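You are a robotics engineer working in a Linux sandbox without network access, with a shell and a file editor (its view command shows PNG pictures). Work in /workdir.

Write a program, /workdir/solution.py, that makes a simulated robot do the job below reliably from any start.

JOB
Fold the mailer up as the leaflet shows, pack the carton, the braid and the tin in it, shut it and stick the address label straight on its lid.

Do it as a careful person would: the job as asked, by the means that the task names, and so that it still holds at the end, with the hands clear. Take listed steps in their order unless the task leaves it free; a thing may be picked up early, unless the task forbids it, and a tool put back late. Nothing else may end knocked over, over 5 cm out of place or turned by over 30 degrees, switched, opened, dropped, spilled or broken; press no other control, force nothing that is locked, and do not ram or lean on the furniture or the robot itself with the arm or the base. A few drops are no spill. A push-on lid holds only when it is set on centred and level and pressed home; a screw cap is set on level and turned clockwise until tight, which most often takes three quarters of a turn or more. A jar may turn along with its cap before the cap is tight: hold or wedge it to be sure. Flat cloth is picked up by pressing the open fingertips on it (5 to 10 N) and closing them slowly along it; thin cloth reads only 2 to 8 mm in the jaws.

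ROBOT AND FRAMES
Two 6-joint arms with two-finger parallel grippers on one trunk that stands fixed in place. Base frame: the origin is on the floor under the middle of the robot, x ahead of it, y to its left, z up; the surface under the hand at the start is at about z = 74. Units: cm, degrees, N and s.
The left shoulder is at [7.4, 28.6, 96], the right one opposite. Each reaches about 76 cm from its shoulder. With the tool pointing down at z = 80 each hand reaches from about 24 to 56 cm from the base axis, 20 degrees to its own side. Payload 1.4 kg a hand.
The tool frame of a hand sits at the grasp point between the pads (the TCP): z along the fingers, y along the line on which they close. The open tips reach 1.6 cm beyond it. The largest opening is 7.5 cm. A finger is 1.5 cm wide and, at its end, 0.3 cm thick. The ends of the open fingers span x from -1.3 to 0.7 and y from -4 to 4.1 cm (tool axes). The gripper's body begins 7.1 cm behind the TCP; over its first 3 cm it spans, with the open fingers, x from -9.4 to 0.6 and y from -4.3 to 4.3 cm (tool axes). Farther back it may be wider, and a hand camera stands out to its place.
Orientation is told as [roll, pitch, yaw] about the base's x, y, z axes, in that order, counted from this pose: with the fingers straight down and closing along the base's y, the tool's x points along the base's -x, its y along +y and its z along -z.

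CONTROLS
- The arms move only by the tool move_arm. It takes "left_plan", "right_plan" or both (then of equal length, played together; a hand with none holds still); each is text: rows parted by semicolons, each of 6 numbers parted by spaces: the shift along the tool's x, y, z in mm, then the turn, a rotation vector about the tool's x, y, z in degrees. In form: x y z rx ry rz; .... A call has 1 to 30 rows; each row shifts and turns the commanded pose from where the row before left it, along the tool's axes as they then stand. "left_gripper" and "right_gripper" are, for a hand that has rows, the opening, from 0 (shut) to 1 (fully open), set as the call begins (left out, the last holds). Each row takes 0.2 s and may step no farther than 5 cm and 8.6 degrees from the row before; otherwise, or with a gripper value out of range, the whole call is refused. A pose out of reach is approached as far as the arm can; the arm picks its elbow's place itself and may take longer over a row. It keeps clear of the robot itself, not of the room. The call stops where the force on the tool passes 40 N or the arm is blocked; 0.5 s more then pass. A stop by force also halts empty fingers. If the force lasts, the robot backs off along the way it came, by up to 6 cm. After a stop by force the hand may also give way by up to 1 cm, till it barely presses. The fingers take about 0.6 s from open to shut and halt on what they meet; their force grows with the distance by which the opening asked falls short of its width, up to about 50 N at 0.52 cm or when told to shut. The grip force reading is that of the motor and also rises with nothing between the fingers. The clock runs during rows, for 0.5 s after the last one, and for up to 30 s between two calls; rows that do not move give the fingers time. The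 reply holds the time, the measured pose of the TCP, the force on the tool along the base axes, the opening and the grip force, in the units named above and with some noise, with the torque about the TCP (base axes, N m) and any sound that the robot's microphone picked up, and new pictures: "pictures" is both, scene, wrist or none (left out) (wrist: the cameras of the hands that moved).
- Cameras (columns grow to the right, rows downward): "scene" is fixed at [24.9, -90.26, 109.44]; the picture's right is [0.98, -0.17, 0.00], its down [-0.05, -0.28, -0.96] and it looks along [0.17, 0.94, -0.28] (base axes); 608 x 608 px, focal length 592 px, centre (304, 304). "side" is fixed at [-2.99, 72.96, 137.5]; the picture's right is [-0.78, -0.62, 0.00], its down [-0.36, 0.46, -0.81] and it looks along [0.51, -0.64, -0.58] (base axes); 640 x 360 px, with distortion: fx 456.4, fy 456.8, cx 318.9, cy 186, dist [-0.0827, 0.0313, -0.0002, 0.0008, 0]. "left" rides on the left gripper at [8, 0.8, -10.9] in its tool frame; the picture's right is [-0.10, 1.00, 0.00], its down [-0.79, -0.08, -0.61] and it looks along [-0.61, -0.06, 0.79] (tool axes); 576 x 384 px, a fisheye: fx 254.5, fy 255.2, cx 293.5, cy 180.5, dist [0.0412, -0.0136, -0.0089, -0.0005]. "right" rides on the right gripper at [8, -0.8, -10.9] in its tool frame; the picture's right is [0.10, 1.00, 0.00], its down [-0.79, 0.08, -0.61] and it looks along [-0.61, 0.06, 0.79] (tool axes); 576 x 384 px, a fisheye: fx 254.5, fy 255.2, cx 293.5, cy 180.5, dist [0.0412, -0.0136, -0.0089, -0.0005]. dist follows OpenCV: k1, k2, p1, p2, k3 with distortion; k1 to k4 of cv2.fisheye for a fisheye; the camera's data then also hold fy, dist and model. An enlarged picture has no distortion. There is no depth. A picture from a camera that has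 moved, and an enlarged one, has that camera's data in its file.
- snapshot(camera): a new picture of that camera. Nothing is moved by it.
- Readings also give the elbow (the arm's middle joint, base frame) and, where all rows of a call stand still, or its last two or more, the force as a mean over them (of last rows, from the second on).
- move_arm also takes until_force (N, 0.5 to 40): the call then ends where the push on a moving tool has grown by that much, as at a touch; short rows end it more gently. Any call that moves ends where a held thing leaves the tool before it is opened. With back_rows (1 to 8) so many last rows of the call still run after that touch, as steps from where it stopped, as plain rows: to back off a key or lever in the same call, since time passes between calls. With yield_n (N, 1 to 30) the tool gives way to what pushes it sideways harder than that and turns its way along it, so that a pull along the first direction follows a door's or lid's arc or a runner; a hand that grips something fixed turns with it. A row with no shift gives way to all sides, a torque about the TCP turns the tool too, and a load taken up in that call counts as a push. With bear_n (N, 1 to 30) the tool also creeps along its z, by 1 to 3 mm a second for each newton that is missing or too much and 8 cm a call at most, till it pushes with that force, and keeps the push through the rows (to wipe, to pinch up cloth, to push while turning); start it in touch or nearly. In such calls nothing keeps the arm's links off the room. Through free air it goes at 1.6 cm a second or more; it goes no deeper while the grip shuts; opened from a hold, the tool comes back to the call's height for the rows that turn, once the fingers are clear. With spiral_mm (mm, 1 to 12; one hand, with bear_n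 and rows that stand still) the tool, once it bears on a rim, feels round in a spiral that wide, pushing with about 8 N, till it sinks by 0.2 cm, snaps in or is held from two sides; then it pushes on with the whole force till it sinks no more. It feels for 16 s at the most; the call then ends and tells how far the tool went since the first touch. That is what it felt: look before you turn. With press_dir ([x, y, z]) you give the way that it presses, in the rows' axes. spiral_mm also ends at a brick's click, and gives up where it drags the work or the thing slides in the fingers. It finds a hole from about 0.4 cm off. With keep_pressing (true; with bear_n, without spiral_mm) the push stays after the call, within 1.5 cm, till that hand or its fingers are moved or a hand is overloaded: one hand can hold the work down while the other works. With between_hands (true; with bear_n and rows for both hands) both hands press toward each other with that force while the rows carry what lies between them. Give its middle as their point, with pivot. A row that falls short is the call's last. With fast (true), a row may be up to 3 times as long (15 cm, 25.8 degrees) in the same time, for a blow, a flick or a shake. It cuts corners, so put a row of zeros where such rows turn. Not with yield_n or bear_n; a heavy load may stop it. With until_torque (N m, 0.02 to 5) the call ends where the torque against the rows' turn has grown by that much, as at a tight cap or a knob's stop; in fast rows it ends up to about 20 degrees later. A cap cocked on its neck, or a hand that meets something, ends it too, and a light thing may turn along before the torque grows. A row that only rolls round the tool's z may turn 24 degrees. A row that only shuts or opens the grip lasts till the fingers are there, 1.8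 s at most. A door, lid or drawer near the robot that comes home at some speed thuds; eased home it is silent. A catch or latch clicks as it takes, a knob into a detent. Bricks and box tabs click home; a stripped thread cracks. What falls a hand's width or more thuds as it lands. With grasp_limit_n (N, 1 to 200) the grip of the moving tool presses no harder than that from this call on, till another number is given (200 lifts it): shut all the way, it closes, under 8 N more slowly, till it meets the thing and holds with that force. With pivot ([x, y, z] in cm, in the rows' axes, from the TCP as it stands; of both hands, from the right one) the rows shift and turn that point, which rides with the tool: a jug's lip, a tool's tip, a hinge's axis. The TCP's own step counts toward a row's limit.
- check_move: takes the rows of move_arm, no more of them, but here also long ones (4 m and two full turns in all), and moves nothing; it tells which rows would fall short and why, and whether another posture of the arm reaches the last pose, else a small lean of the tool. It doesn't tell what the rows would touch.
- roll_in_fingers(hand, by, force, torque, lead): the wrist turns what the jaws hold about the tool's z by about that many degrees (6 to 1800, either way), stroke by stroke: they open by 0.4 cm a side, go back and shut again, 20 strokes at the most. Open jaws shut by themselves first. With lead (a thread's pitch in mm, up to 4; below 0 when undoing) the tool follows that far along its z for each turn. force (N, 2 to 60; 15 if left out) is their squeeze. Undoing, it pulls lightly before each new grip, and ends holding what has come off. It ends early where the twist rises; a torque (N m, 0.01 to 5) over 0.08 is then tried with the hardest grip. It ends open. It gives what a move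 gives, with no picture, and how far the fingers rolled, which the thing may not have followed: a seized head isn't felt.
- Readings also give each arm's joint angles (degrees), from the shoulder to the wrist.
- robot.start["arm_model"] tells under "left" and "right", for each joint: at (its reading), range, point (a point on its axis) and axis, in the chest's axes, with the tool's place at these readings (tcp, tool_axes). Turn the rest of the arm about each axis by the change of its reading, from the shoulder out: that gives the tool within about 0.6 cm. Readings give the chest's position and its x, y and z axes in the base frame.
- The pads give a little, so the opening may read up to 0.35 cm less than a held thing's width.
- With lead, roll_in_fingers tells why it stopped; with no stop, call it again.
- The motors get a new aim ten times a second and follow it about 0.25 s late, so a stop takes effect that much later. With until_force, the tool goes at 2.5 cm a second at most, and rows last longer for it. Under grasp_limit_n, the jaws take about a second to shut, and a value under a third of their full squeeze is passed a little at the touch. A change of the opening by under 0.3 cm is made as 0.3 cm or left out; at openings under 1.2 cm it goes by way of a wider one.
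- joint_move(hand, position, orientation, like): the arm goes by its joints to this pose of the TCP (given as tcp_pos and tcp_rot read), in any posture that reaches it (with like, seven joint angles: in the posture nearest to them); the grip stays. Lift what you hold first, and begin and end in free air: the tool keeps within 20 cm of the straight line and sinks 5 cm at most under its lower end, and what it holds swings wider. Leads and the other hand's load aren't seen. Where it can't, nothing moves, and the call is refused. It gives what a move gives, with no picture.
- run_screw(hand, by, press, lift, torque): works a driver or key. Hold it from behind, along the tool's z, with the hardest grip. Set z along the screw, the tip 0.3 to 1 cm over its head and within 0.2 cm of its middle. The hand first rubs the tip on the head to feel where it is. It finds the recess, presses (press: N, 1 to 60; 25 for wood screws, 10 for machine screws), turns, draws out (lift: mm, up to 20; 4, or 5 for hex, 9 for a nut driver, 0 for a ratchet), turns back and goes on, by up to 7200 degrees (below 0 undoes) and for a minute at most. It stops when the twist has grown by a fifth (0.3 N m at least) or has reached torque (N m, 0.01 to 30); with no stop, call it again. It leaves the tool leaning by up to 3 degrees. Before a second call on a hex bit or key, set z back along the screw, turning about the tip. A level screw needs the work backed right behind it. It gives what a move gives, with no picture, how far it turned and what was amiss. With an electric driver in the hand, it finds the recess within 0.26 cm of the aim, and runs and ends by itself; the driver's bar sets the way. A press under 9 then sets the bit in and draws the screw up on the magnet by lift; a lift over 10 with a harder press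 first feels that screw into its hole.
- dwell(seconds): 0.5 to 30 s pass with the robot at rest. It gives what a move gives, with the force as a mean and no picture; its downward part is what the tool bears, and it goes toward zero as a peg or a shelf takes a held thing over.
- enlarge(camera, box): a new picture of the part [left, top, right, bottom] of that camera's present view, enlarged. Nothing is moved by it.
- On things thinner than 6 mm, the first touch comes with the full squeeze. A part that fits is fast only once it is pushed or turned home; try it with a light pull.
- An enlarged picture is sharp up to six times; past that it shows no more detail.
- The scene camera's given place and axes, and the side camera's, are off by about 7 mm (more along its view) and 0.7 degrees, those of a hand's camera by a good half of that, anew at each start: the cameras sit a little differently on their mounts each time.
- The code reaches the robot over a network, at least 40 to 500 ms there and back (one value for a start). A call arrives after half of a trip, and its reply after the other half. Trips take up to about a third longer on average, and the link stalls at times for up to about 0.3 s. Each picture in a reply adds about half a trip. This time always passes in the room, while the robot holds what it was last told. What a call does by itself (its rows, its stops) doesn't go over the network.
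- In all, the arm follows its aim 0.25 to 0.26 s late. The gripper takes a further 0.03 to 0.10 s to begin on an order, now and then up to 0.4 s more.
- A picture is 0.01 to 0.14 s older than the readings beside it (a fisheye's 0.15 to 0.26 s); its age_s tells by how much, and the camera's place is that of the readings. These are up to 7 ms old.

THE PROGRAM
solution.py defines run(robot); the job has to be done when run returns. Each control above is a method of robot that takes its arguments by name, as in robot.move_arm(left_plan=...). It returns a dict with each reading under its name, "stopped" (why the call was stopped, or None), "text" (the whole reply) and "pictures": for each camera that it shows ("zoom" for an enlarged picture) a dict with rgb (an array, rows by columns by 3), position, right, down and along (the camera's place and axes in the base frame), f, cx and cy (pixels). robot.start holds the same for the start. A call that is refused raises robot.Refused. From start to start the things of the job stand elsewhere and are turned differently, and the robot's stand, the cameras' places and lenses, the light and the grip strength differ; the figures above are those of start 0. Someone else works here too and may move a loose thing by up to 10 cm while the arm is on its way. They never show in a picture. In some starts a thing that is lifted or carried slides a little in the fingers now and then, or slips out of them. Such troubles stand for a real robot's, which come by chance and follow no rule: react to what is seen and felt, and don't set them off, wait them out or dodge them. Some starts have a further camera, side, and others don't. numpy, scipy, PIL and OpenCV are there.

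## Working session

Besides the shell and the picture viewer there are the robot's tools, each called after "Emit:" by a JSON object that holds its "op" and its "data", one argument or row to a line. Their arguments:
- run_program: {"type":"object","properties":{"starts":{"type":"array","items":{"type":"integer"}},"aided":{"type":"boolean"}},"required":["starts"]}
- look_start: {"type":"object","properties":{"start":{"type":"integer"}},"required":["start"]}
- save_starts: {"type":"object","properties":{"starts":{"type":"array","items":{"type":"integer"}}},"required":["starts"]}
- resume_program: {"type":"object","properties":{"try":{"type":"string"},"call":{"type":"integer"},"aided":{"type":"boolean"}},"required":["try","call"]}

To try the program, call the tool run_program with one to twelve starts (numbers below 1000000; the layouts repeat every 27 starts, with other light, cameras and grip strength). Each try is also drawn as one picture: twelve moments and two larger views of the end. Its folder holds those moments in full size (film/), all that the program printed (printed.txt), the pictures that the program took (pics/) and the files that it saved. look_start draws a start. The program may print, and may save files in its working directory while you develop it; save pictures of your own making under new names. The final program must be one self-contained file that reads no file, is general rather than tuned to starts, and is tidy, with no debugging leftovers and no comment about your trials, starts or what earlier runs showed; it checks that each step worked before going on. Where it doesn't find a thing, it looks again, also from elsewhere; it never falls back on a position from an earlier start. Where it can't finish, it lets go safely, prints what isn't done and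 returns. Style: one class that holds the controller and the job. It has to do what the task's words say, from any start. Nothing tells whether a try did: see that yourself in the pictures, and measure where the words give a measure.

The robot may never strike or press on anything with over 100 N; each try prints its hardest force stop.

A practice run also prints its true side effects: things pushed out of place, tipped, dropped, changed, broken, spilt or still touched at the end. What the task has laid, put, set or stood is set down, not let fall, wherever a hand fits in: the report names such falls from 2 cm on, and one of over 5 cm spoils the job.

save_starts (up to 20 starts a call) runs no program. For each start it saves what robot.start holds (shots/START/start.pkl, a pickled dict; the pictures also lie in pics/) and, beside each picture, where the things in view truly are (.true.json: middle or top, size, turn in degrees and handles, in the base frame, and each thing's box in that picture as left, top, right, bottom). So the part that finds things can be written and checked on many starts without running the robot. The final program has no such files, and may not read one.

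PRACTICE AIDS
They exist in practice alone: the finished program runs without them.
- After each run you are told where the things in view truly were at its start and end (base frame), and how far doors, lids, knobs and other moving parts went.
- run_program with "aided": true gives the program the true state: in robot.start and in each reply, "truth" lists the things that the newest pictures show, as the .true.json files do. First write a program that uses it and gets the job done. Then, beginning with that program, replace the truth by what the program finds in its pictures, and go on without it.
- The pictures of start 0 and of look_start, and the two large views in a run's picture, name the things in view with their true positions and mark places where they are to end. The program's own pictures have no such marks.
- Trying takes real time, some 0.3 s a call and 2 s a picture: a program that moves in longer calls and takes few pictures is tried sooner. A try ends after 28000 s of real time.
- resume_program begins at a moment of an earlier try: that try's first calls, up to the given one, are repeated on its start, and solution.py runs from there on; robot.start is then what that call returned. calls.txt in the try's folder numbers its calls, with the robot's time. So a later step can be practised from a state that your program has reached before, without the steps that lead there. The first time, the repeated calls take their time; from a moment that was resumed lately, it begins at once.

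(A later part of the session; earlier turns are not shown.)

```bash
cd /workdir; cat src/0_head.py
```

```text
"""Folds a roll-end mailer, packs three things in it, shuts it and labels it.

Units are cm, degrees and N. Most poses are given in the mailer's frame: u to the right along
its length, v toward the lid, z up from the table.
"""
import re

import cv2
import numpy as np
from scipy import ndimage
from scipy.optimize import least_squares
from scipy.spatial.transform import Rotation

HANDS = ('left', 'right')
SIDE = {'left': -1, 'right': 1}
OTHER = {'left': 'right', 'right': 'left'}
U, V, Z = np.eye(3)
TABLE = 74.0
CARD = 0.3

# The arms: the joints that move, their stiffness (N m/rad), and what is expected of their
# errors (six joint offsets, the camera mount's shift and turn, the sag of four joints).
JOINTS = [0, 1, 3, 4, 5, 6]
STIFFNESS = np.array([200, 250, 200, 18, 14, 12.])
USUAL_ERRORS = np.r_[np.zeros(12), .05, .18, .38, .45]
ERROR_SPREAD = np.r_[[1.3] * 6, [.35] * 6, .02, .04, .1, .1]
OPENING = 7.5
TIP = 1.6
# Balls (tool x, y, z and radius) that stand for the hand behind its fingers, and the robot's own beam.
HAND_BALLS = np.array([(8.5, 0, -12, 2.4), (-4.4, 0, -12, 3), (-4.4, 0, -17, 3.2)]
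                      + [(x, y, -7.5, 1.6) for x in (-8.4, -.3) for y in (-3.2, 3.2)])
BEAM = np.array([0, 0, 85.75]), np.array([15.5, 60, 3.75])
# Edges of an open finger as its camera sees them: two ends, the way out, points along it.
FINGER_EDGES = [((-1.01, 3.75, 1), (-3.2, 3.75, -2.2), (0, -1, 0), 10),
                ((.7, 4, 1.2), (.7, 4.375, -.9), (0, 1, 0), 7),
                ((.7, 4.648, -1.8), (.7, 5.77, -4.5), (0, 1, 0), 7),
                ((.7, 3.85, 1.33), (.7, 3.95, 1.33), (0, 0, 1), 3)]

# The mailer's creases and its height when folded.
WALL, EAR, OUTER, LID, WING, TUCK = 5.15, 9.0, 9.33, 12.41, 8.19, 22.33
HEIGHT = 7.46

# The label's size, and the height at which the feeder holds it out.
LABEL = np.array([6, 8.5])
FEEDER = 7.5

# The goods: the coloured part's width, its length on top and the length that shows at its foot;
# mixes of red, green and blue that are high on it, and how high at least.
GOODS = {'carton': (np.array([4.8, 7.5, 7.5]), [(-1, 2, -1)], .085),
         'braid': (np.array([4.8, 6.2, 4.2]), [(1, 0, -1), (0, 2, -2)], .1),
         'tin': (np.array([5.1, 5.1, 5.1]), [(1, -2, 1)], .12)}
THICK = 1.6
TRAY = .4


def cutting_pattern():
    """Each panel's parent, a point on its crease, the crease's axis and its outline when flat."""
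    def whole(half):
        return half + [(-u, v) for u, v in half[::-1]]

    ear = [(9, 5.45), (13.4, 5.45), (13.65, 5.7), (13.65, 10.7), (11, 12.15), (9, 12.2)]
    panels = {
        'base': (None, (0, 0), U, whole([(9.33, -5.15), (9.33, 5.15)])),
        'front': ('base', (0, -WALL), -U, whole([(9, -5.15), (9, -12.4), (1.1, -12.4), (.95, -11.85),
                                                 (.4, -11.42)])),
        'back': ('base', (0, WALL), U, whole([(9, 5.15), (9, 12.41)])),
        'lid': ('back', (0, LID), U, whole([(8.19, 12.41), (8.19, 22.33)])),
        'tuck': ('lid', (0, TUCK), U, whole([(7.7, 22.33), (7.7, 27), (7.45, 28), (6.7, 28.75), (5.7, 29)]))}
    for hand, g in SIDE.items():
        for name, parent, crease, outline in (
                ('front ear', 'front', EAR, [(u, -v) for u, v in ear]),
                ('back ear', 'back', EAR, ear),
                ('outer', 'base', OUTER, [(9.33, -5.3), (16.64, -5.3), (16.64, 5.3), (9.33, 5.3)]),
                ('top', f'{hand} outer', 16.64, [(16.64, -4.9), (17.3, -4.9), (17.3, 4.9), (16.64, 4.9)]),
                ('inner', f'{hand} top', 17.3, [(17.3, -4.9), (24.3, -4.65), (24.3, -.9), (24.6, -.8),
                                                (24.6, .8), (24.3, .9), (24.3, 4.65), (17.3, 4.9)]),
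                ('wing', 'lid', WING, [(8.19, 12.6), (9.6, 12.85), (11, 13.5), (12.7, 14.9), (14.45, 16.8),
                                       (14.45, 19.5), (8.19, 21.5)])):
            panels[f'{hand} {name}'] = (parent, (g * crease, 0), -g * V, [(g * u, v) for u, v in outline])
    return panels


PANELS = cutting_pattern()


# ---------------------------------------------------------------- geometry

def unit(a):
    a = np.asarray(a, float)
    return a / np.linalg.norm(a, axis=-1, keepdims=True)


def spin(vector):
    """The rotation matrix of a rotation vector in degrees."""
    return cv2.Rodrigues(np.radians(np.asarray(vector, float)))[0]


def spin_of(matrix):
    return Rotation.from_matrix(matrix).as_rotvec(degrees=True)


def cos(angle):
    return np.cos(np.radians(angle))


def sin(angle):
    return np.sin(np.radians(angle))


def frame_of(place):
    """Origin and axes of a frame that lies on the table at (x, y, yaw)."""
    return np.array([place[0], place[1], TABLE]), spin(Z * place[2])


def pose(point, axes, part=(0, 0, TIP), push=(0, 0, 0)):
    """The TCP's place, axes and wrench that put a part of the tool at a point, pushing there."""
    arm = axes @ np.asarray(part, float)
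    return np.asarray(point, float) - arm, axes, np.r_[push, np.cross(arm, push)]


def across(hand, tilt=0, pitch=0):
    """Tool axes with the jaws closing along u, the wrist leaning to its own side and to the robot."""
    return spin(V * SIDE[hand] * tilt) @ spin(U * pitch) @ np.array([[0, -1, 0], [-1, 0, 0], [0, 0, -1.]])


def along(hand, tilt=0, pitch=0):
    """The same with the jaws closing along v and the camera on the hand's own side."""
    g = SIDE[hand]
    return spin(U * pitch) @ spin(V * g * tilt) @ np.diag([g, -g, -1.])


def edgewise(turn, tilt, side):
    """Tool axes with one jaw over the other, pointing along v but turned aside and tilted down."""
    return spin(-U * tilt) @ spin(Z * turn) @ np.array([side * U, -side * Z, V]).T


def tip_for(pitch):
    """The corner of the shut fingertips that is lowest when the hand is pitched back."""
    return np.array([.7 * np.clip(pitch / 5, 0, 1), 0, TIP])


def arc(crease, out, upright, gap, corner=0):
    """Gives poses in which the outer finger's pad works on a flap, at an angle and a radius from its crease.

    The flap lies along `out`; `upright` are the tool's axes with the jaws closing that way.
    """
    crease, out = np.asarray(crease, float), np.asarray(out, float)

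    def at(angle, radius, tilt, inward=0, onward=0, down=0, up=0, gap=gap):
        ray, ahead = out * cos(angle) + Z * sin(angle), Z * cos(angle) - out * sin(angle)
        return pose(crease + radius * ray + up * Z, spin(np.cross(Z, out) * tilt) @ upright,
                    (corner, np.sign(upright[:, 1] @ out) * gap / 2, TIP), onward * ahead - inward * ray - down * Z)
    return at


def lifted(target, shift):
    return target[0] + shift, target[1], np.zeros(6)


def panel_frames(angles):
    """Rotation and shift of every panel from where it lies flat, given the creases' angles."""
    frames = {None: (np.eye(3), Z * CARD / 2)}
    for name, (parent, crease, axis, _) in PANELS.items():
        fold, crease = spin(axis * angles.get(name, 0)), np.r_[crease, 0]
        turn, shift = frames[parent]
        frames[name] = turn @ fold, shift + turn @ (crease - fold @ crease)
    return frames


def rim(outline, step=.5):
    """Points round an outline, each with a second one ahead of it and a third outside it."""
    corners = np.c_[outline, np.zeros(len(outline))]
    sense = np.sign(np.cross(corners, np.roll(corners, -1, 0))[:, 2].sum())
    points = []
    for a, b in zip(corners, np.roll(corners, -1, 0)):
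        count, ahead = max(1, int(np.linalg.norm(b - a) / step)), unit(b - a) * .05
        for p in a + np.outer((np.arange(count) + .5) / count, b - a):
            points.append((p, p + ahead, p + sense * np.cross(ahead, Z)))
    return np.array(points)


RIMS = {name: rim(panel[3]) for name, panel in PANELS.items()}
BLANK = np.concatenate(list(RIMS.values()))[::4, 0, :2] @ [1, 1j]


def mailer_rims(place, angles):
    origin, axes = frame_of(place)
    frames = panel_frames(angles)
    return {name: (points @ frames[name][0].T + frames[name][1]) @ axes.T + origin
            for name, points in RIMS.items()}


# ---------------------------------------------------------------- pictures

def project(view, points):
    x, y, z = np.moveaxis((points - view['position']) @ view['axes'].T, -1, 0)
    if view.get('model') == 'fisheye':
        radius = np.hypot(x, y) + 1e-9
        angle = np.arctan2(radius, z)
        scale = angle * np.polyval(np.r_[view['dist'][::-1], 1], np.minimum(angle, 1.4) ** 2) / radius
    else:
        scale = 1 / np.maximum(z, 1e-3)
    return np.stack([x * scale * view['f'] + view['cx'], y * scale * view.get('fy', view['f']) + view['cy']], -1)


def sample(image, pixels, outside=np.nan):
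    flat = np.clip(pixels, -9, 9999).astype(np.float32).reshape(pixels.shape[0], -1, 2)
    values = cv2.remap(image, flat[..., 0], flat[..., 1], cv2.INTER_LINEAR, borderValue=[outside] * 3)
    return values.reshape(pixels.shape[:-1] + image.shape[2:])


def make_view(picture):
    """A picture with its camera's axes as a matrix, its brightness and its likeness to brown card."""
    rgb = cv2.GaussianBlur(picture['rgb'].astype(np.float32), (0, 0), .7)
    return dict(picture, rgb=rgb, position=np.array(picture['position'], float),
                axes=np.array([picture[k] for k in ('right', 'down', 'along')], float),
                light=rgb.mean(-1), brown=(rgb[..., 0] - rgb[..., 2]) / (rgb.sum(-1) + 60))


def nudged(view, change):
    """The view with its camera shifted and turned."""
    return dict(view, position=view['position'] + change[:3], axes=view['axes'] @ spin(change[3:6]).T)


def cover(view, rims):
    """The pixels that the panels cover."""
    mask = np.zeros(view['light'].shape, np.uint8)
    for points in rims.values():
        outline = np.round(np.clip(project(view, points[:, 0]), -2000, 2000) * 8).astype(np.int32)
        cv2.fillPoly(mask, [outline], 1, cv2.LINE_8, 3)
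    return mask.astype(np.float32)


def edge_pixels(view, points):
    """Where rim points fall in a picture, and the way out of the rim there."""
    pixel, ahead, out = np.moveaxis(project(view, points), 1, 0)
    normal = unit(ahead - pixel + 1e-9)[:, ::-1] * [1, -1]
    return pixel, normal * np.sign(((out - pixel) * normal).sum(1))[:, None]


def against_table(view, rims):
    """Tells for all rim points whether they show against the background rather than against card."""
    pixel, normal = edge_pixels(view, np.concatenate(list(rims.values())))
    beyond = pixel[:, None] + np.array([2.5, 4, 6])[:, None] * normal[:, None]
    return sample(cover(view, rims), beyond, 1).max(1) < .3


def find_edges(view, field, points, reach, least):
    """Looks across each rim point for the steepest drop of a field, where nothing dark hides it."""
    pixel, normal = edge_pixels(view, points)
    steps = np.arange(-reach - 4, reach + 4.01, .5)
    line = pixel[:, None] + steps[:, None] * normal[:, None]
    values, light = sample(field, line), sample(view['light'], line)
    drop = np.nan_to_num(ndimage.correlate1d(values, np.r_[np.ones(4), 0, -np.ones(4)] / 4, axis=1))
    drop[:, 8:-8] *= light[:, 16:] > .5 * light[:, :-16]
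    best = 8 + np.argmax((drop * (1 - .3 * (steps / (reach + 1)) ** 2))[:, 8:-8], 1)
    a, b, c = (drop[np.arange(len(best)), best + k] for k in (-1, 0, 1))
    distance = steps[best] + .5 * np.clip(.5 * (a - c) / (a - 2 * b + c - 1e-9), -1, 1)
    return pixel + distance[:, None] * normal, normal, b > least


def fit_edges(model, fields, spread, reaches, least, wanted=None):
    """Fits the numbers x so that the rims of model(x), a list of (view, rim points), lie on edges.

    Returns x, how well it is known (its information matrix) and which rim points met an edge.
    """
    spread = np.asarray(spread, float)
    x = np.zeros(len(spread))
    for reach in reaches:
        found = [find_edges(view, field, points, reach, least) for (view, points), field in zip(model(x), fields)]
        pixel, normal, seen = (np.concatenate(part) for part in zip(*found))
        if wanted:
            seen &= wanted(x)

        def misfit(x):
            now = np.concatenate([project(view, points[:, 0]) for view, points in model(x)])
            return ((now - pixel) * normal).sum(1)[seen]

        scatter = max(.5, reach / 5)
        slope = np.array([(misfit(x + e) - misfit(x)) * 1e3 for e in np.eye(len(x)) / 1e3]).T
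        for _ in range(4):
            off = misfit(x)
            weighted = slope.T / (scatter ** 2 + off ** 2)
            known = weighted @ slope + np.diag(spread ** -2)
            x = x - np.linalg.solve(known, weighted @ off + x / spread ** 2)
    seen[seen] = np.abs(misfit(x)) < 1.3
    return x, known, seen


def camera_from_blank(view, place, reaches=(30, 30, 20, 12, 8, 4, 3)):
    """Corrects a view's camera so that it shows the flat blank at the given place."""
    rims = mailer_rims(place, {})
    points = np.concatenate(list(rims.values())) + Z * CARD / 2
    change, known, seen = fit_edges(lambda x: [(nudged(view, x), points)], [view['brown']], [1] * 3 + [3.5] * 3,
                                    reaches, .05, lambda x: against_table(nudged(view, x), rims))
    view = nudged(view, change)
    return view, known, seen.sum(), seen.sum() / max(1, (against_table(view, rims) & clear(view, points)).sum())


def clear(view, points):
    """Which rim points lie in the picture, away from the dark hands and other dark things."""
    light = sample(cv2.erode(view['light'], np.ones((7, 7))), project(view, points[:, :1]), 0)[:, 0]
    return light > .4 * np.percentile(view['light'], 85)


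def top_view(view, field, origin, shape, step, height=0):
    """A field as seen from straight above; rows go along the base's x, columns along its y."""
    x, y = np.indices(shape) * step
    return sample(field, project(view, np.stack([x + origin[0], y + origin[1], 0 * x + TABLE + height], -1)))


def blank_seen_at(view):
    """The place (x, y, yaw) at which the flat blank best matches one picture."""
    origin, shape = (-10, -70), (110, 141)
    brown, light = (top_view(view, view[k], origin, shape, 1) for k in ('brown', 'light'))
    bright = light > .4 * np.percentile(view['light'], 85)
    middle = brown[25:75, 35:105][bright[25:75, 35:105]]
    grey, card = np.percentile(middle, [15, 90])
    evidence = np.where(bright, np.clip((brown - grey) / (card - grey) * 2 - 1, -1, 1), 0).astype(np.float32)
    best = -np.inf, None
    for yaw in range(-180, 180, 3):
        shadow = np.zeros((69, 69), np.uint8)
        for panel in PANELS.values():
            outline = np.array(panel[3]) @ spin(Z * yaw)[:2, :2].T + 34
            cv2.fillPoly(shadow, [np.round(outline[:, ::-1] * 8).astype(np.int32)], 1, cv2.LINE_8, 3)
        template = 2 * shadow.astype(np.float32) - cv2.dilate(shadow, np.ones((7, 7)))
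        _, score, _, (column, row) = cv2.minMaxLoc(cv2.matchTemplate(evidence, template, cv2.TM_CCORR))
        if score > best[0]:
            best = score, np.array([origin[0] + row + 34, origin[1] + column + 34, yaw], float)
    return best[1]


def mount_from_fingers(view):
    """How far a hand camera sits from its given place, from the outline of the open fingers."""
    points = []
    for a, b, out, count in FINGER_EDGES:
        for p in np.linspace(a, b, count):
            finger = np.array([p, p + .05 * unit(np.subtract(b, a)), p + .05 * np.array(out)])
            points += [finger, finger * [1, -1, 1]]
    tcp, axes = view['tool']
    view = dict(view, position=axes.T @ (view['position'] - tcp), axes=view['axes'] @ axes)
    change, known, seen = fit_edges(lambda x: [(nudged(view, x), np.array(points))], [-view['light']], [.35] * 6,
                                    (14, 10, 5, 3, 2.5), 12)
    return change, known, seen.mean()


def own_hand(view):
    """The pixels in which a hand camera sees its own gripper."""
    tcp, axes = view['tool']
    mask = np.zeros(view['light'].shape, np.uint8)
    finger = np.array([(.7, 0, TIP), (-.6, 0, TIP), (.7, .6, 0), (-9.4, 0, -5.2), (-9.4, 1.5, -6.3), (.7, 2.3, -5.3),
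                       (.7, 0, -6.3)]) + V * view['gap'] / 2
    palm = np.array([(x, y, z) for x in (.7, -9.4) for y in (-6, 0, 6) for z in (-6.3, -12)])
    for part in (finger, finger * [1, -1, 1], palm):
        cv2.fillConvexPoly(mask, cv2.convexHull(project(view, tcp + part @ axes.T).astype(np.int32)), 1)
    return cv2.dilate(mask, np.ones((13, 13))) > 0


def card_evidence(view):
    """Per pixel +1 for card, -1 for table, and 0 where a hand or something dark is seen."""
    grey, card = view['browns']
    evidence = np.clip((view['brown'] - grey) / (card - grey) * 2 - 1, -1, 1)
    return evidence * ((view['light'] > .3 * np.percentile(view['light'], 85)) & ~own_hand(view))


def likeliest(views, place, angles, name, candidates):
    """The angle of one crease that best explains where the pictures show card."""
    evidence = [card_evidence(view) for view in views]
    scores = [sum((cover(view, rims) * seen).sum() for view, seen in zip(views, evidence))
              for rims in (mailer_rims(place, {**angles, name: angle}) for angle in candidates)]
    return candidates[int(np.argmax(scores))]


def table_colour(view, place):
    """The colour of the table round the flat blank."""
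    blank = cover(view, mailer_rims(place, {}))
    ring = cv2.dilate(blank, np.ones((25, 25))) > cv2.dilate(blank, np.ones((7, 7)))
    return np.median(view['rgb'][ring & (view['light'] > .4 * np.percentile(view['light'], 85))], 0)


def slate_things(views, place):
    """The outlines, on the table, of the slate-blue things: the tray and the label feeder."""
    origin, shape, step = np.array([17, -70]), (120, 280), .5
    blue = dark = plain = 0
    for view in views:
        rgb = np.where(own_hand(view)[..., None], np.nan, cv2.blur(view['rgb'], (3, 3)))
        colour = top_view(view, rgb, origin, shape, step, .5) / table_colour(view, place)
        light = colour.mean(-1)
        bluish = (colour[..., 2] > 1.1 * colour[..., 0]) & (light > .15) & (light < .9)
        blue, dark, plain = blue + bluish, dark + (light < .3), plain + (~bluish & (light > .45))
    mask = cv2.morphologyEx((blue > plain).astype(np.uint8), cv2.MORPH_OPEN, np.ones((3, 3)))
    mask = cv2.morphologyEx(cv2.dilate(mask, np.ones((17, 17))) & (blue + dark > plain), cv2.MORPH_OPEN, np.ones((3, 3)))
    mask = cv2.morphologyEx(mask, cv2.MORPH_CLOSE, np.ones((5, 5)))
    outlines = cv2.findContours(mask, cv2.RETR_EXTERNAL, cv2.CHAIN_APPROX_SIMPLE)[0]
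    hulls = [cv2.convexHull(outline)[:, 0, ::-1] * step + origin for outline in outlines]
    return [hull for hull in hulls if 40 < cv2.contourArea(hull.astype(np.float32)) < 700]


def rectangle(size):
    return np.array([(-1, -1), (1, -1), (1, 1), (-1, 1)]) * size[:2] / 2


def best_place(evidence, origin, step, size, yaws, border=.8):
    """The place (x, y, yaw) at which a rectangle best covers a top view's evidence, and its share of a perfect match."""
    half, best = int((np.hypot(*size[:2]) / 2 + border) / step) + 2, (-np.inf, None)
    for yaw in yaws:
        inner, outer = (cv2.fillPoly(np.zeros((2 * half + 1,) * 2, np.uint8),
                                     [np.int32(8 * (rectangle(size + more) @ spin(Z * yaw)[:2, :2].T / step + half)[:, ::-1])],
                                     1, cv2.LINE_8, 3).astype(np.float32) for more in (0, 2 * border))
        template = inner / inner.sum() - (outer - inner) / (outer - inner).sum()
        _, score, _, (column, row) = cv2.minMaxLoc(cv2.matchTemplate(np.float32(evidence), template, cv2.TM_CCORR))
        if score > best[0]:
            best = score, np.array([origin[0] + (row + half) * step, origin[1] + (column + half) * step, yaw])
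    return best[1], best[0]


def fit_outline(views, fields, place, outline, height, least, reaches=(8, 5, 3)):
    """Fits a level outline's place to the edges of the fields; also gives the share of it that fits."""
    points = rim(outline, .3) + Z * height
    views = [dict(view, light=np.float32(~own_hand(view))) for view in views]

    def model(x):
        origin, axes = frame_of(place + x)
        return [(view, origin + points @ axes.T) for view in views]

    def wanted(x):
        return np.concatenate([sample(view['light'], project(view, points[:, :1]), 0)[:, 0] > .5 for view, points in model(x)])

    x, _, seen = fit_edges(model, fields, [1, 1, 8], reaches, least, wanted)
    return place + x, seen.sum() / max(wanted(x).sum(), len(points) / 2)


def find_label(view, near, height):
    """The place of the white label, lying level at this height, and how surely it is seen."""
    origin, step = np.asarray(near[:2]) - 16, .2
    blue = np.log(np.where(own_hand(view), np.nan, view['rgb'][..., 2] + 10)).astype(np.float32)
    top = top_view(view, blue, origin, (160, 160), step, height)
    place, contrast = best_place(np.nan_to_num(top - np.nanmedian(top)), origin, step, LABEL, range(-150, -29, 3))
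    place, share = fit_outline([view], [np.nan_to_num(blue)], place, rectangle(LABEL), height, .15)
    return place, share * (contrast > .2)


def climb(score, steps):
    """The numbers near zero with the best score, found in ever smaller steps."""
    x, best = np.zeros(len(steps)), score(np.zeros(len(steps)))
    for share in (1, 1, .5, .5, .25, .25, .12):
        for step in np.r_[np.diag(steps), -np.diag(steps)] * share:
            while step.any() and (value := score(x + step)) > best:
                x, best = x + step, value
    return x


def good_evidence(view, name):
    """Per pixel +1 for the colour of one of the goods, -1 for any other, and 0 on the camera's own hand."""
    _, mixes, level = GOODS[name]
    value = (view['rgb'] @ np.float32(mixes).T).min(-1) / (view['rgb'].sum(-1) + 30)
    return cv2.morphologyEx(np.clip(2 * value / level - 2, -1, 1), cv2.MORPH_CLOSE, np.ones((7, 7))) * ~own_hand(view)


def good_cover(view, name, place, floor, sides=True, more=0):
    """The pixels that one of the goods covers, with its sides or with its top alone."""
    size, turns, (origin, axes) = GOODS[name][0] + more, np.arange(0, 360, 20), frame_of(place)
    top = rim(np.c_[cos(turns), sin(turns)] * size[:2] / 2 if name == 'tin' else rectangle(size), .7)[:, 0]
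    points = np.r_[top + THICK * Z, top * [1, size[2] / size[1], 1]] if sides else top + THICK * Z
    hull = cv2.convexHull(np.int32(np.clip(project(view, origin + floor * Z + points @ axes.T), -2000, 2000) * 8))
    return cv2.fillConvexPoly(np.zeros(view['light'].shape, np.uint8), hull, 1, cv2.LINE_8, 3) > 0


def find_good(view, evidence, name, floor=TRAY):
    """The place of one of the goods that lies at this height, and the share of it that shows its colour."""
    def score(place):
        glare = evidence[good_cover(view, name, place, floor, False)].clip(-1, 0).sum()
        return evidence[good_cover(view, name, place, floor)].sum() - .6 * glare

    origin, step, turn = np.array([14, -72]), .4, 0 if name == 'tin' else 5
    top = np.nan_to_num(top_view(view, evidence, origin, (160, 240), step, floor + THICK * .7), nan=-1)
    rough = best_place(top, origin, step, GOODS[name][0], range(-180, 0, 10) if turn else [0])[0]
    place = max((first + climb(lambda x: score(first + x), [.4, .4, turn]) for first in (rough, rough + 18 * turn * Z)), key=score)
    inner, outer = (good_cover(view, name, place, floor, True, more) for more in (0, 1.5))
    return place, (evidence[inner].clip(0).sum() - evidence[outer & ~inner].clip(0).sum()) / max(inner.sum(), 50)
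```

```bash
cd /workdir; cat src/1_core.py
```

```text
class Trouble(Exception):
    """A step did not work."""


class MailerJob:
    """Controls the two arms and does the job."""

    def __init__(self, robot):
        self.robot, self.reply = robot, robot.start
        chest = np.array(robot.start['chest position'])
        self.arms = {}
        for hand in HANDS:
            model = robot.start['arm_model'][hand]
            self.arms[hand] = {
                'at': np.array(model['at'])[JOINTS], 'range': np.array(model['range'])[JOINTS],
                'points': np.array(model['point'])[JOINTS] + chest, 'axes': unit(np.array(model['axis'])[JOINTS]),
                'tcp': np.array(model['tcp']) + chest,
                'tool': Rotation.from_matrix(np.array(model['tool_axes']).T).as_matrix()}
        self.errors = {hand: USUAL_ERRORS.copy() for hand in HANDS}
        self.command = {hand: self.reading(hand) for hand in HANDS}
        self.aim = {hand: self.where(hand) for hand in HANDS}
        self.sightings, self.mounts, self.browns = [], [], {}
        self.place = np.array([0, 0, -90.])
        self.angles = {}
        self.clicks = 0
        self.pinned = self.holding = self.carrying = self.tray = self.feeder = None

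    # ------------------------------------------------------------ arms

    def forward(self, hand, joints):
        """The tool's pose, and the joints' axes and places, at these joint angles."""
        arm, turn, shift, axes, points = self.arms[hand], np.eye(3), np.zeros(3), [], []
        for axis, point, angle in zip(arm['axes'], arm['points'], joints - arm['at']):
            axes.append(turn @ axis)
            points.append(turn @ point + shift)
            turn = turn @ spin(axis * angle)
            shift = points[-1] - turn @ point
        return turn @ arm['tcp'] + shift, turn @ arm['tool'], np.array(axes), np.array(points)

    def inverse(self, hand, tcp, tool, joints=None, margin=1):
        """Joint angles for a pose, and by how much they miss it."""
        arm = self.arms[hand]
        joints = np.array([0, 20, 80, 80, 90, 0.]) if joints is None else joints
        for _ in range(60):
            now, now_tool, axes, points = self.forward(hand, joints)
            miss = np.r_[tcp - now, 20 * np.radians(spin_of(tool @ now_tool.T))]
            if np.linalg.norm(miss) < .005:
                break
            slope = np.r_[np.cross(axes, now - points).T, 20 * axes.T]
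            step = np.degrees(np.linalg.solve(slope.T @ slope + .5 * np.eye(6), slope.T @ miss))
            step *= min(1, 20 / np.abs(step).max())
            joints = np.clip(joints + step, arm['range'][:, 0] + margin, arm['range'][:, 1] - margin)
        return joints, np.linalg.norm(miss)

    def weight_on(self, hand, joints):
        """The torques (N m) that the arm's own weight puts on its joints."""
        tcp, tool, axes, points = self.forward(hand, joints)
        masses = np.array([0, 1.2, 1, .4, .4, .7])
        centres = np.array([points[0], points[1:3].mean(0), points[2:4].mean(0), points[4], points[4],
                            tcp - 12 * tool[:, 2]])
        return np.array([axes[i] @ np.cross(masses[i:] @ (centres[i:] - points[i]), -.098 * Z) for i in range(6)])

    @staticmethod
    def deflection(errors, torques):
        """How far the joints truly stand from their readings under these torques."""
        return errors[:6] + np.r_[0, errors[12:], 0] * torques

    def reading(self, hand):
        turn = Rotation.from_euler('xyz', self.reply[f'{hand}_tcp_rot'], degrees=True).as_matrix()
        return np.array(self.reply[f'{hand}_tcp_pos']), turn * [-1, 1, -1]

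    def joints(self, hand):
        return self.inverse(hand, *self.reading(hand), np.array(self.reply[f'{hand}_joint angles'])[JOINTS], 0)[0]

    def where(self, hand):
        """The tool's true pose in the base frame."""
        joints = self.joints(hand)
        joints = joints + self.deflection(self.errors[hand], self.weight_on(hand, joints))
        return self.forward(hand, joints)[:2] + (np.zeros(6),)

    def to_base(self, target, place=None):
        origin, axes = frame_of(self.place if place is None else place)
        return origin + axes @ target[0], axes @ target[1], (target[2].reshape(2, 3) @ axes.T).ravel()

    def to_mailer(self, target):
        origin, axes = frame_of(self.place)
        return axes.T @ (target[0] - origin), axes.T @ target[1], (target[2].reshape(2, 3) @ axes).ravel()

    def leeway(self, hand, targets, place=None):
        """The least room (cm) that the arm has in these poses, 3 degrees of a joint's range counting as 1 cm."""
        joints, least = None, np.inf
        for target in targets:
            tcp, tool, _ = self.to_base(target, place)
            joints, miss = self.inverse(hand, tcp, tool, joints, 0)
            if miss > .1:
                return -miss
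            centres = np.r_[tcp + HAND_BALLS[:, :3] @ tool.T, self.forward(hand, joints)[3][3:5]]
            rooms = [np.linalg.norm(np.maximum(0, np.abs(centres - BEAM[0]) - BEAM[1]), axis=1), centres[:, 2] - TABLE]
            if self.feeder is not None:
                outside = [-cv2.pointPolygonTest(np.float32(self.feeder), tuple(centre[:2]), True) for centre in centres]
                rooms.append(np.hypot(np.maximum(0, outside), np.maximum(0, centres[:, 2] - TABLE - FEEDER)))
            least = min(least, (np.array(rooms) - np.r_[HAND_BALLS[:, 3], 3.5, 3.5]).min() + 1.5,
                        np.abs(self.arms[hand]['range'].T - joints).min() / 3)
        return least

    def reaches(self, hand, targets, place=None):
        """Whether the arm reaches these poses with its joints well inside their ranges."""
        joints = None
        for target in targets:
            joints, miss = self.inverse(hand, *self.to_base(target, place)[:2], joints, 6)
            if miss > .1:
                return False
        return True

    def least_pitch(self, hand, targets_at, pitches, place=None):
        """The first of the pitches at which the arm reaches all of targets_at(pitch)."""
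        for pitch in pitches:
            if self.reaches(hand, targets_at(pitch), place):
                return pitch
        raise Trouble(f'the {hand} hand cannot reach its work')

    def command_for(self, hand, target, joints):
        """The pose to ask for so that the soft arm gets to the target and pushes as it says."""
        tcp, tool, wrench = target
        joints, miss = self.inverse(hand, tcp, tool, joints)
        if miss > .5:
            raise Trouble(f'a pose is out of the {hand} hand\'s reach')
        _, _, axes, points = self.forward(hand, joints)
        push = (np.cross(axes, tcp - points) @ wrench[:3] + axes @ wrench[3:]) / 100
        sag = self.deflection(self.errors[hand], self.weight_on(hand, joints) - push)
        return self.forward(hand, joints - sag + np.degrees(push / STIFFNESS))[:2], joints

    def drive(self, ways, grip=None, step=3.0, hold=0, **options):
        """Moves the hands through poses of the base frame, in rows no longer than step."""
        rows = {hand: [] for hand in ways}
        last = {hand: self.aim[hand] for hand in ways}
        for k in range(max(map(len, ways.values()))):
            goal = {hand: way[min(k, len(way) - 1)] for hand, way in ways.items()}
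            change = {hand: (goal[hand][0] - a[0], spin_of(a[1].T @ goal[hand][1]), goal[hand][2] - a[2])
                      for hand, a in last.items()}
            count = max(int(np.ceil(max(np.linalg.norm(shift) / step, np.linalg.norm(turn) / min(7.5, 4 * step),
                                        np.linalg.norm(push[:3]) / 3, .5) - 1e-6))
                        for shift, turn, push in change.values())
            for hand, (shift, turn, push) in change.items():
                a = last[hand]
                rows[hand] += [(a[0] + shift * t, a[1] @ spin(turn * t), a[2] + push * t)
                               for t in np.arange(1, count + 1) / count]
            last = goal
        for hand in ways:
            rows[hand] += rows[hand][-1:] * hold
        grips = {f'{hand}_gripper': gap / OPENING for hand, gap in (grip or {}).items()}
        while any(rows.values()):
            self.listen(self.robot.move_arm(**{f'{hand}_plan': self.plan(hand, way[:30]) for hand, way in rows.items()},
                                            **grips, **options))
            stop, done = self.reply['stopped'] or 'out of reach' * ('short' in self.reply['text']), 30
            if stop:
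                count = max(map(len, rows.values()))
                rows = {hand: rows.get(hand, [self.aim[hand]] * count) for hand in HANDS}
                for hand in HANDS if self.reply['stopped'] else ways:
                    self.command[hand], self.aim[hand] = self.reading(hand), self.where(hand)
                if 'left the tool' not in stop:
                    raise Trouble(f'a move was cut short: {stop}')
                if self.carrying:
                    raise Trouble(f'the {self.carrying} slipped out of the fingers')
                done = min(int(re.search(r'\d+', stop)[0]), count - 3)
            rows = {hand: way[max(0, done):] for hand, way in rows.items()}

    def plan(self, hand, rows):
        """The text that takes one hand through these poses."""
        joints, steps = self.joints(hand), []
        for row in rows:
            (tcp, tool), joints = self.command_for(hand, row, joints)
            before, axes = self.command[hand]
            shift, turn = (tcp - before) @ axes, spin_of(axes.T @ tool)
            share = 1 / max(1, np.linalg.norm(shift) / 4.9, np.linalg.norm(turn) / 8.5)
            steps.append(' '.join(f'{x * share:.3f}' for x in [*shift * 10, *turn]))
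            self.command[hand], self.aim[hand] = (before + axes @ shift * share, axes @ spin(turn * share)), row
        return ';'.join(steps)

    def listen(self, reply):
        self.reply = reply
        self.clicks += str(reply.get('heard', '')).count('click')

    def move(self, ways, grip=None, place=None, **options):
        """Moves the hands through poses of the mailer's frame, or of the frame at another place."""
        self.drive({hand: [self.to_base(target, place) for target in way] for hand, way in ways.items()}, grip, **options)

    def swing(self, hand, target, place=None):
        """Poses of the base frame by which the joints turn evenly to a target, the tool not sinking on the way."""
        start, goal = self.aim[hand], self.to_base(target, place)
        first, last = self.inverse(hand, *start[:2], self.joints(hand))[0], self.inverse(hand, *goal[:2])[0]
        way = []
        for share in np.linspace(0, 1, 3 + int(np.abs(last - first).max() / 15))[1:-1]:
            tcp, tool = self.forward(hand, first + (last - first) * share)[:2]
            way.append((tcp + Z * max(0, min(start[0][2], goal[0][2]) - tcp[2]), tool, np.zeros(6)))
        return way + [goal]

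    def go(self, hand, *way, grip=None, **options):
        self.move({hand: way}, None if grip is None else {hand: grip}, **options)

    def pin(self, hand, u, v, tilt=25, pitches=(0, 8, 16, 24, 32), force=15, above=9):
        """Holds the card down on the table with one hand's shut fingertips."""
        def at(pitch, up=0, push=(0, 0, 0)):
            return pose((u, v, CARD + up), across(hand, tilt, pitch), tip_for(pitch), push)

        pitch = self.least_pitch(hand, lambda p: [at(p), at(p, 9)], pitches)
        self.go(hand, at(pitch, above), at(pitch, 1), grip=0)
        self.go(hand, at(pitch, -.1), at(pitch, -.1, -force * Z), step=.4)
        self.pinned = hand, np.array([u, v, CARD - .1]), across(hand, tilt, pitch), tip_for(pitch), -force * Z

    def unpin(self, up=9):
        hand, point, axes, part, _ = self.pinned
        self.go(hand, pose(point + .2 * Z, axes, part), pose(point + up * Z, axes, part))
        self.pinned = None

    def work(self, hand, *way, grip=None, **options):
        """Moves one hand while the pinning hand takes up its sideways push."""
        holder, point, axes, part, push = self.pinned
        bracing = [pose(point, axes, part, push - target[2][:3] * [.7, .7, 0]) for target in way]
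        self.move({hand: way, holder: bracing}, None if grip is None else {hand: grip}, **options)

    def settle(self, *hands):
        """In free air, draws the remembered command toward the reading, so that no offset builds up."""
        for hand in hands:
            (tcp, tool), (now, now_tool) = self.command[hand], self.reading(hand)
            self.command[hand] = tcp + .3 * (now - tcp), tool @ spin(.3 * spin_of(tool.T @ now_tool))

    # ------------------------------------------------------------ cameras

    def raw_view(self, hand):
        picture, joints = self.robot.snapshot(camera=hand)['pictures'][hand], self.joints(hand)
        return dict(make_view(picture), hand=hand, tool=self.reading(hand), joints=joints,
                    torques=self.weight_on(hand, joints), gap=self.reply[f'{hand}_finger_gap'])

    def corrected(self, view, errors=None):
        """The view with its camera where it truly was."""
        errors = self.errors[view['hand']] if errors is None else errors
        tcp, tool = self.forward(view['hand'], view['joints'] + self.deflection(errors, view['torques']))[:2]
        read, read_tool = view['tool']
        return dict(view, tool=(tcp, tool), position=tcp + tool @ ((view['position'] - read) @ read_tool + errors[6:9]),
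                    axes=view['axes'] @ read_tool @ spin(errors[9:12]).T @ tool.T)

    def view(self, hand):
        return dict(self.corrected(self.raw_view(hand)), browns=self.browns[hand])

    def locate(self, views, creases=(), reaches=(12, 8, 4, 3), fixed=False):
        """Fits the mailer's place and the named creases to its outline; gives the share of it that fits."""
        def state(x):
            return self.place + x[:3], {**self.angles, **{name: self.angles.get(name, 0) + change
                                                          for name, change in zip(creases, x[3:])}}

        def model(x):
            points = np.concatenate(list(mailer_rims(*state(x)).values()))
            return [(view, points + Z * CARD / 2) for view in views]

        def wanted(x):
            return np.concatenate([against_table(view, mailer_rims(*state(x))) for view in views])

        spread = ([.02, .02, .1] if fixed else [1, 1, 3]) + [10] * len(creases)
        x, _, seen = fit_edges(model, [view['brown'] for view in views], spread, reaches, .05, wanted)
        visible = wanted(x) & np.concatenate([clear(view, points) for view, points in model(x)])
        holding = self.holding and self.to_base(self.holding[1])
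        self.place, self.angles = state(x)
        self.holding = self.holding and (self.holding[0], self.to_mailer(holding))
        return (seen & visible).sum() / max(visible.sum(), 30)

    def calibrate(self, sightings):
        """Fits the arms' errors and the blank's places to groups of pictures of the flat blank."""
        def misfit(x):
            errors = dict(zip(HANDS, x[:32].reshape(2, 16)))
            parts = [(errors[hand] - USUAL_ERRORS) / ERROR_SPREAD for hand in HANDS]
            parts += [weight @ (errors[hand][6:12] - mount) for hand, mount, weight in self.mounts]
            for group, place in zip(sightings, x[32:].reshape(-1, 3)):
                origin, axes = frame_of(place)
                for raw, position, camera, weight in group['views']:
                    view = self.corrected(raw, errors[raw['hand']])
                    parts.append(weight @ np.r_[(view['position'] - origin) @ axes - position,
                                                spin_of((view['axes'] @ axes).T @ camera)])
            return np.concatenate(parts)

        first = np.concatenate([self.errors[hand] for hand in HANDS] + [group['place'] for group in sightings])
        fit = least_squares(misfit, first, max_nfev=6)
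        newest = fit.fun[-6 * len(sightings[-1]['views']):]
        return fit.x, np.sqrt(np.mean(newest ** 2))

    def survey(self, stations):
        """Looks at the flat blank from several stations, which calibrates the arms and finds the blank."""
        for _ in range(3):
            group, views = {'views': []}, []
            for station in stations:
                self.drive({hand: [station[hand]] for hand in HANDS}, {hand: OPENING for hand in HANDS}, step=4)
                self.settle(*HANDS)
                for hand in HANDS:
                    raw = self.raw_view(hand)
                    mount, known, share = mount_from_fingers(raw)
                    if share > .7:
                        spread = np.linalg.inv(known) + np.diag([.06] * 3 + [.1] * 3) ** 2
                        self.mounts.append((hand, mount, np.linalg.cholesky(np.linalg.inv(spread)).T))
                    view = self.corrected(raw)
                    place = blank_seen_at(view)
                    view, known, count, share = camera_from_blank(view, place)
                    if count < 80 or share < .75:
                        continue
                    origin, axes = frame_of(place)
                    both = np.kron(np.eye(2), axes)
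                    spread = 2 * both.T @ np.linalg.inv(known) @ both + np.diag([.07] * 3 + [.12] * 3) ** 2
                    numbers = {key: raw[key] for key in ('hand', 'tool', 'joints', 'torques', 'position', 'axes')}
                    group['views'].append((numbers, (view['position'] - origin) @ axes, view['axes'] @ axes,
                                           np.linalg.cholesky(np.linalg.inv(spread)).T))
                    group['place'] = place
                    views.append(raw)
                    inside = cv2.erode(cover(view, mailer_rims(place, {})), np.ones((7, 7))) > own_hand(raw)
                    red, green, blue = table_colour(view, place)
                    self.browns[hand] = (red - blue) / (red + green + blue + 60), np.median(view['brown'][inside])
            if {view['hand'] for view in views} != set(HANDS):
                continue
            x, misfit = self.calibrate(self.sightings + [group])
            if misfit < 2.5:
                self.errors, self.place = dict(zip(HANDS, x[:32].reshape(2, 16))), x[-3:]
                self.sightings.append(dict(group, place=self.place))
                self.aim = {hand: self.where(hand) for hand in HANDS}
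                return [self.corrected(view) for view in views]
        raise Trouble('the flat mailer was not found')
```

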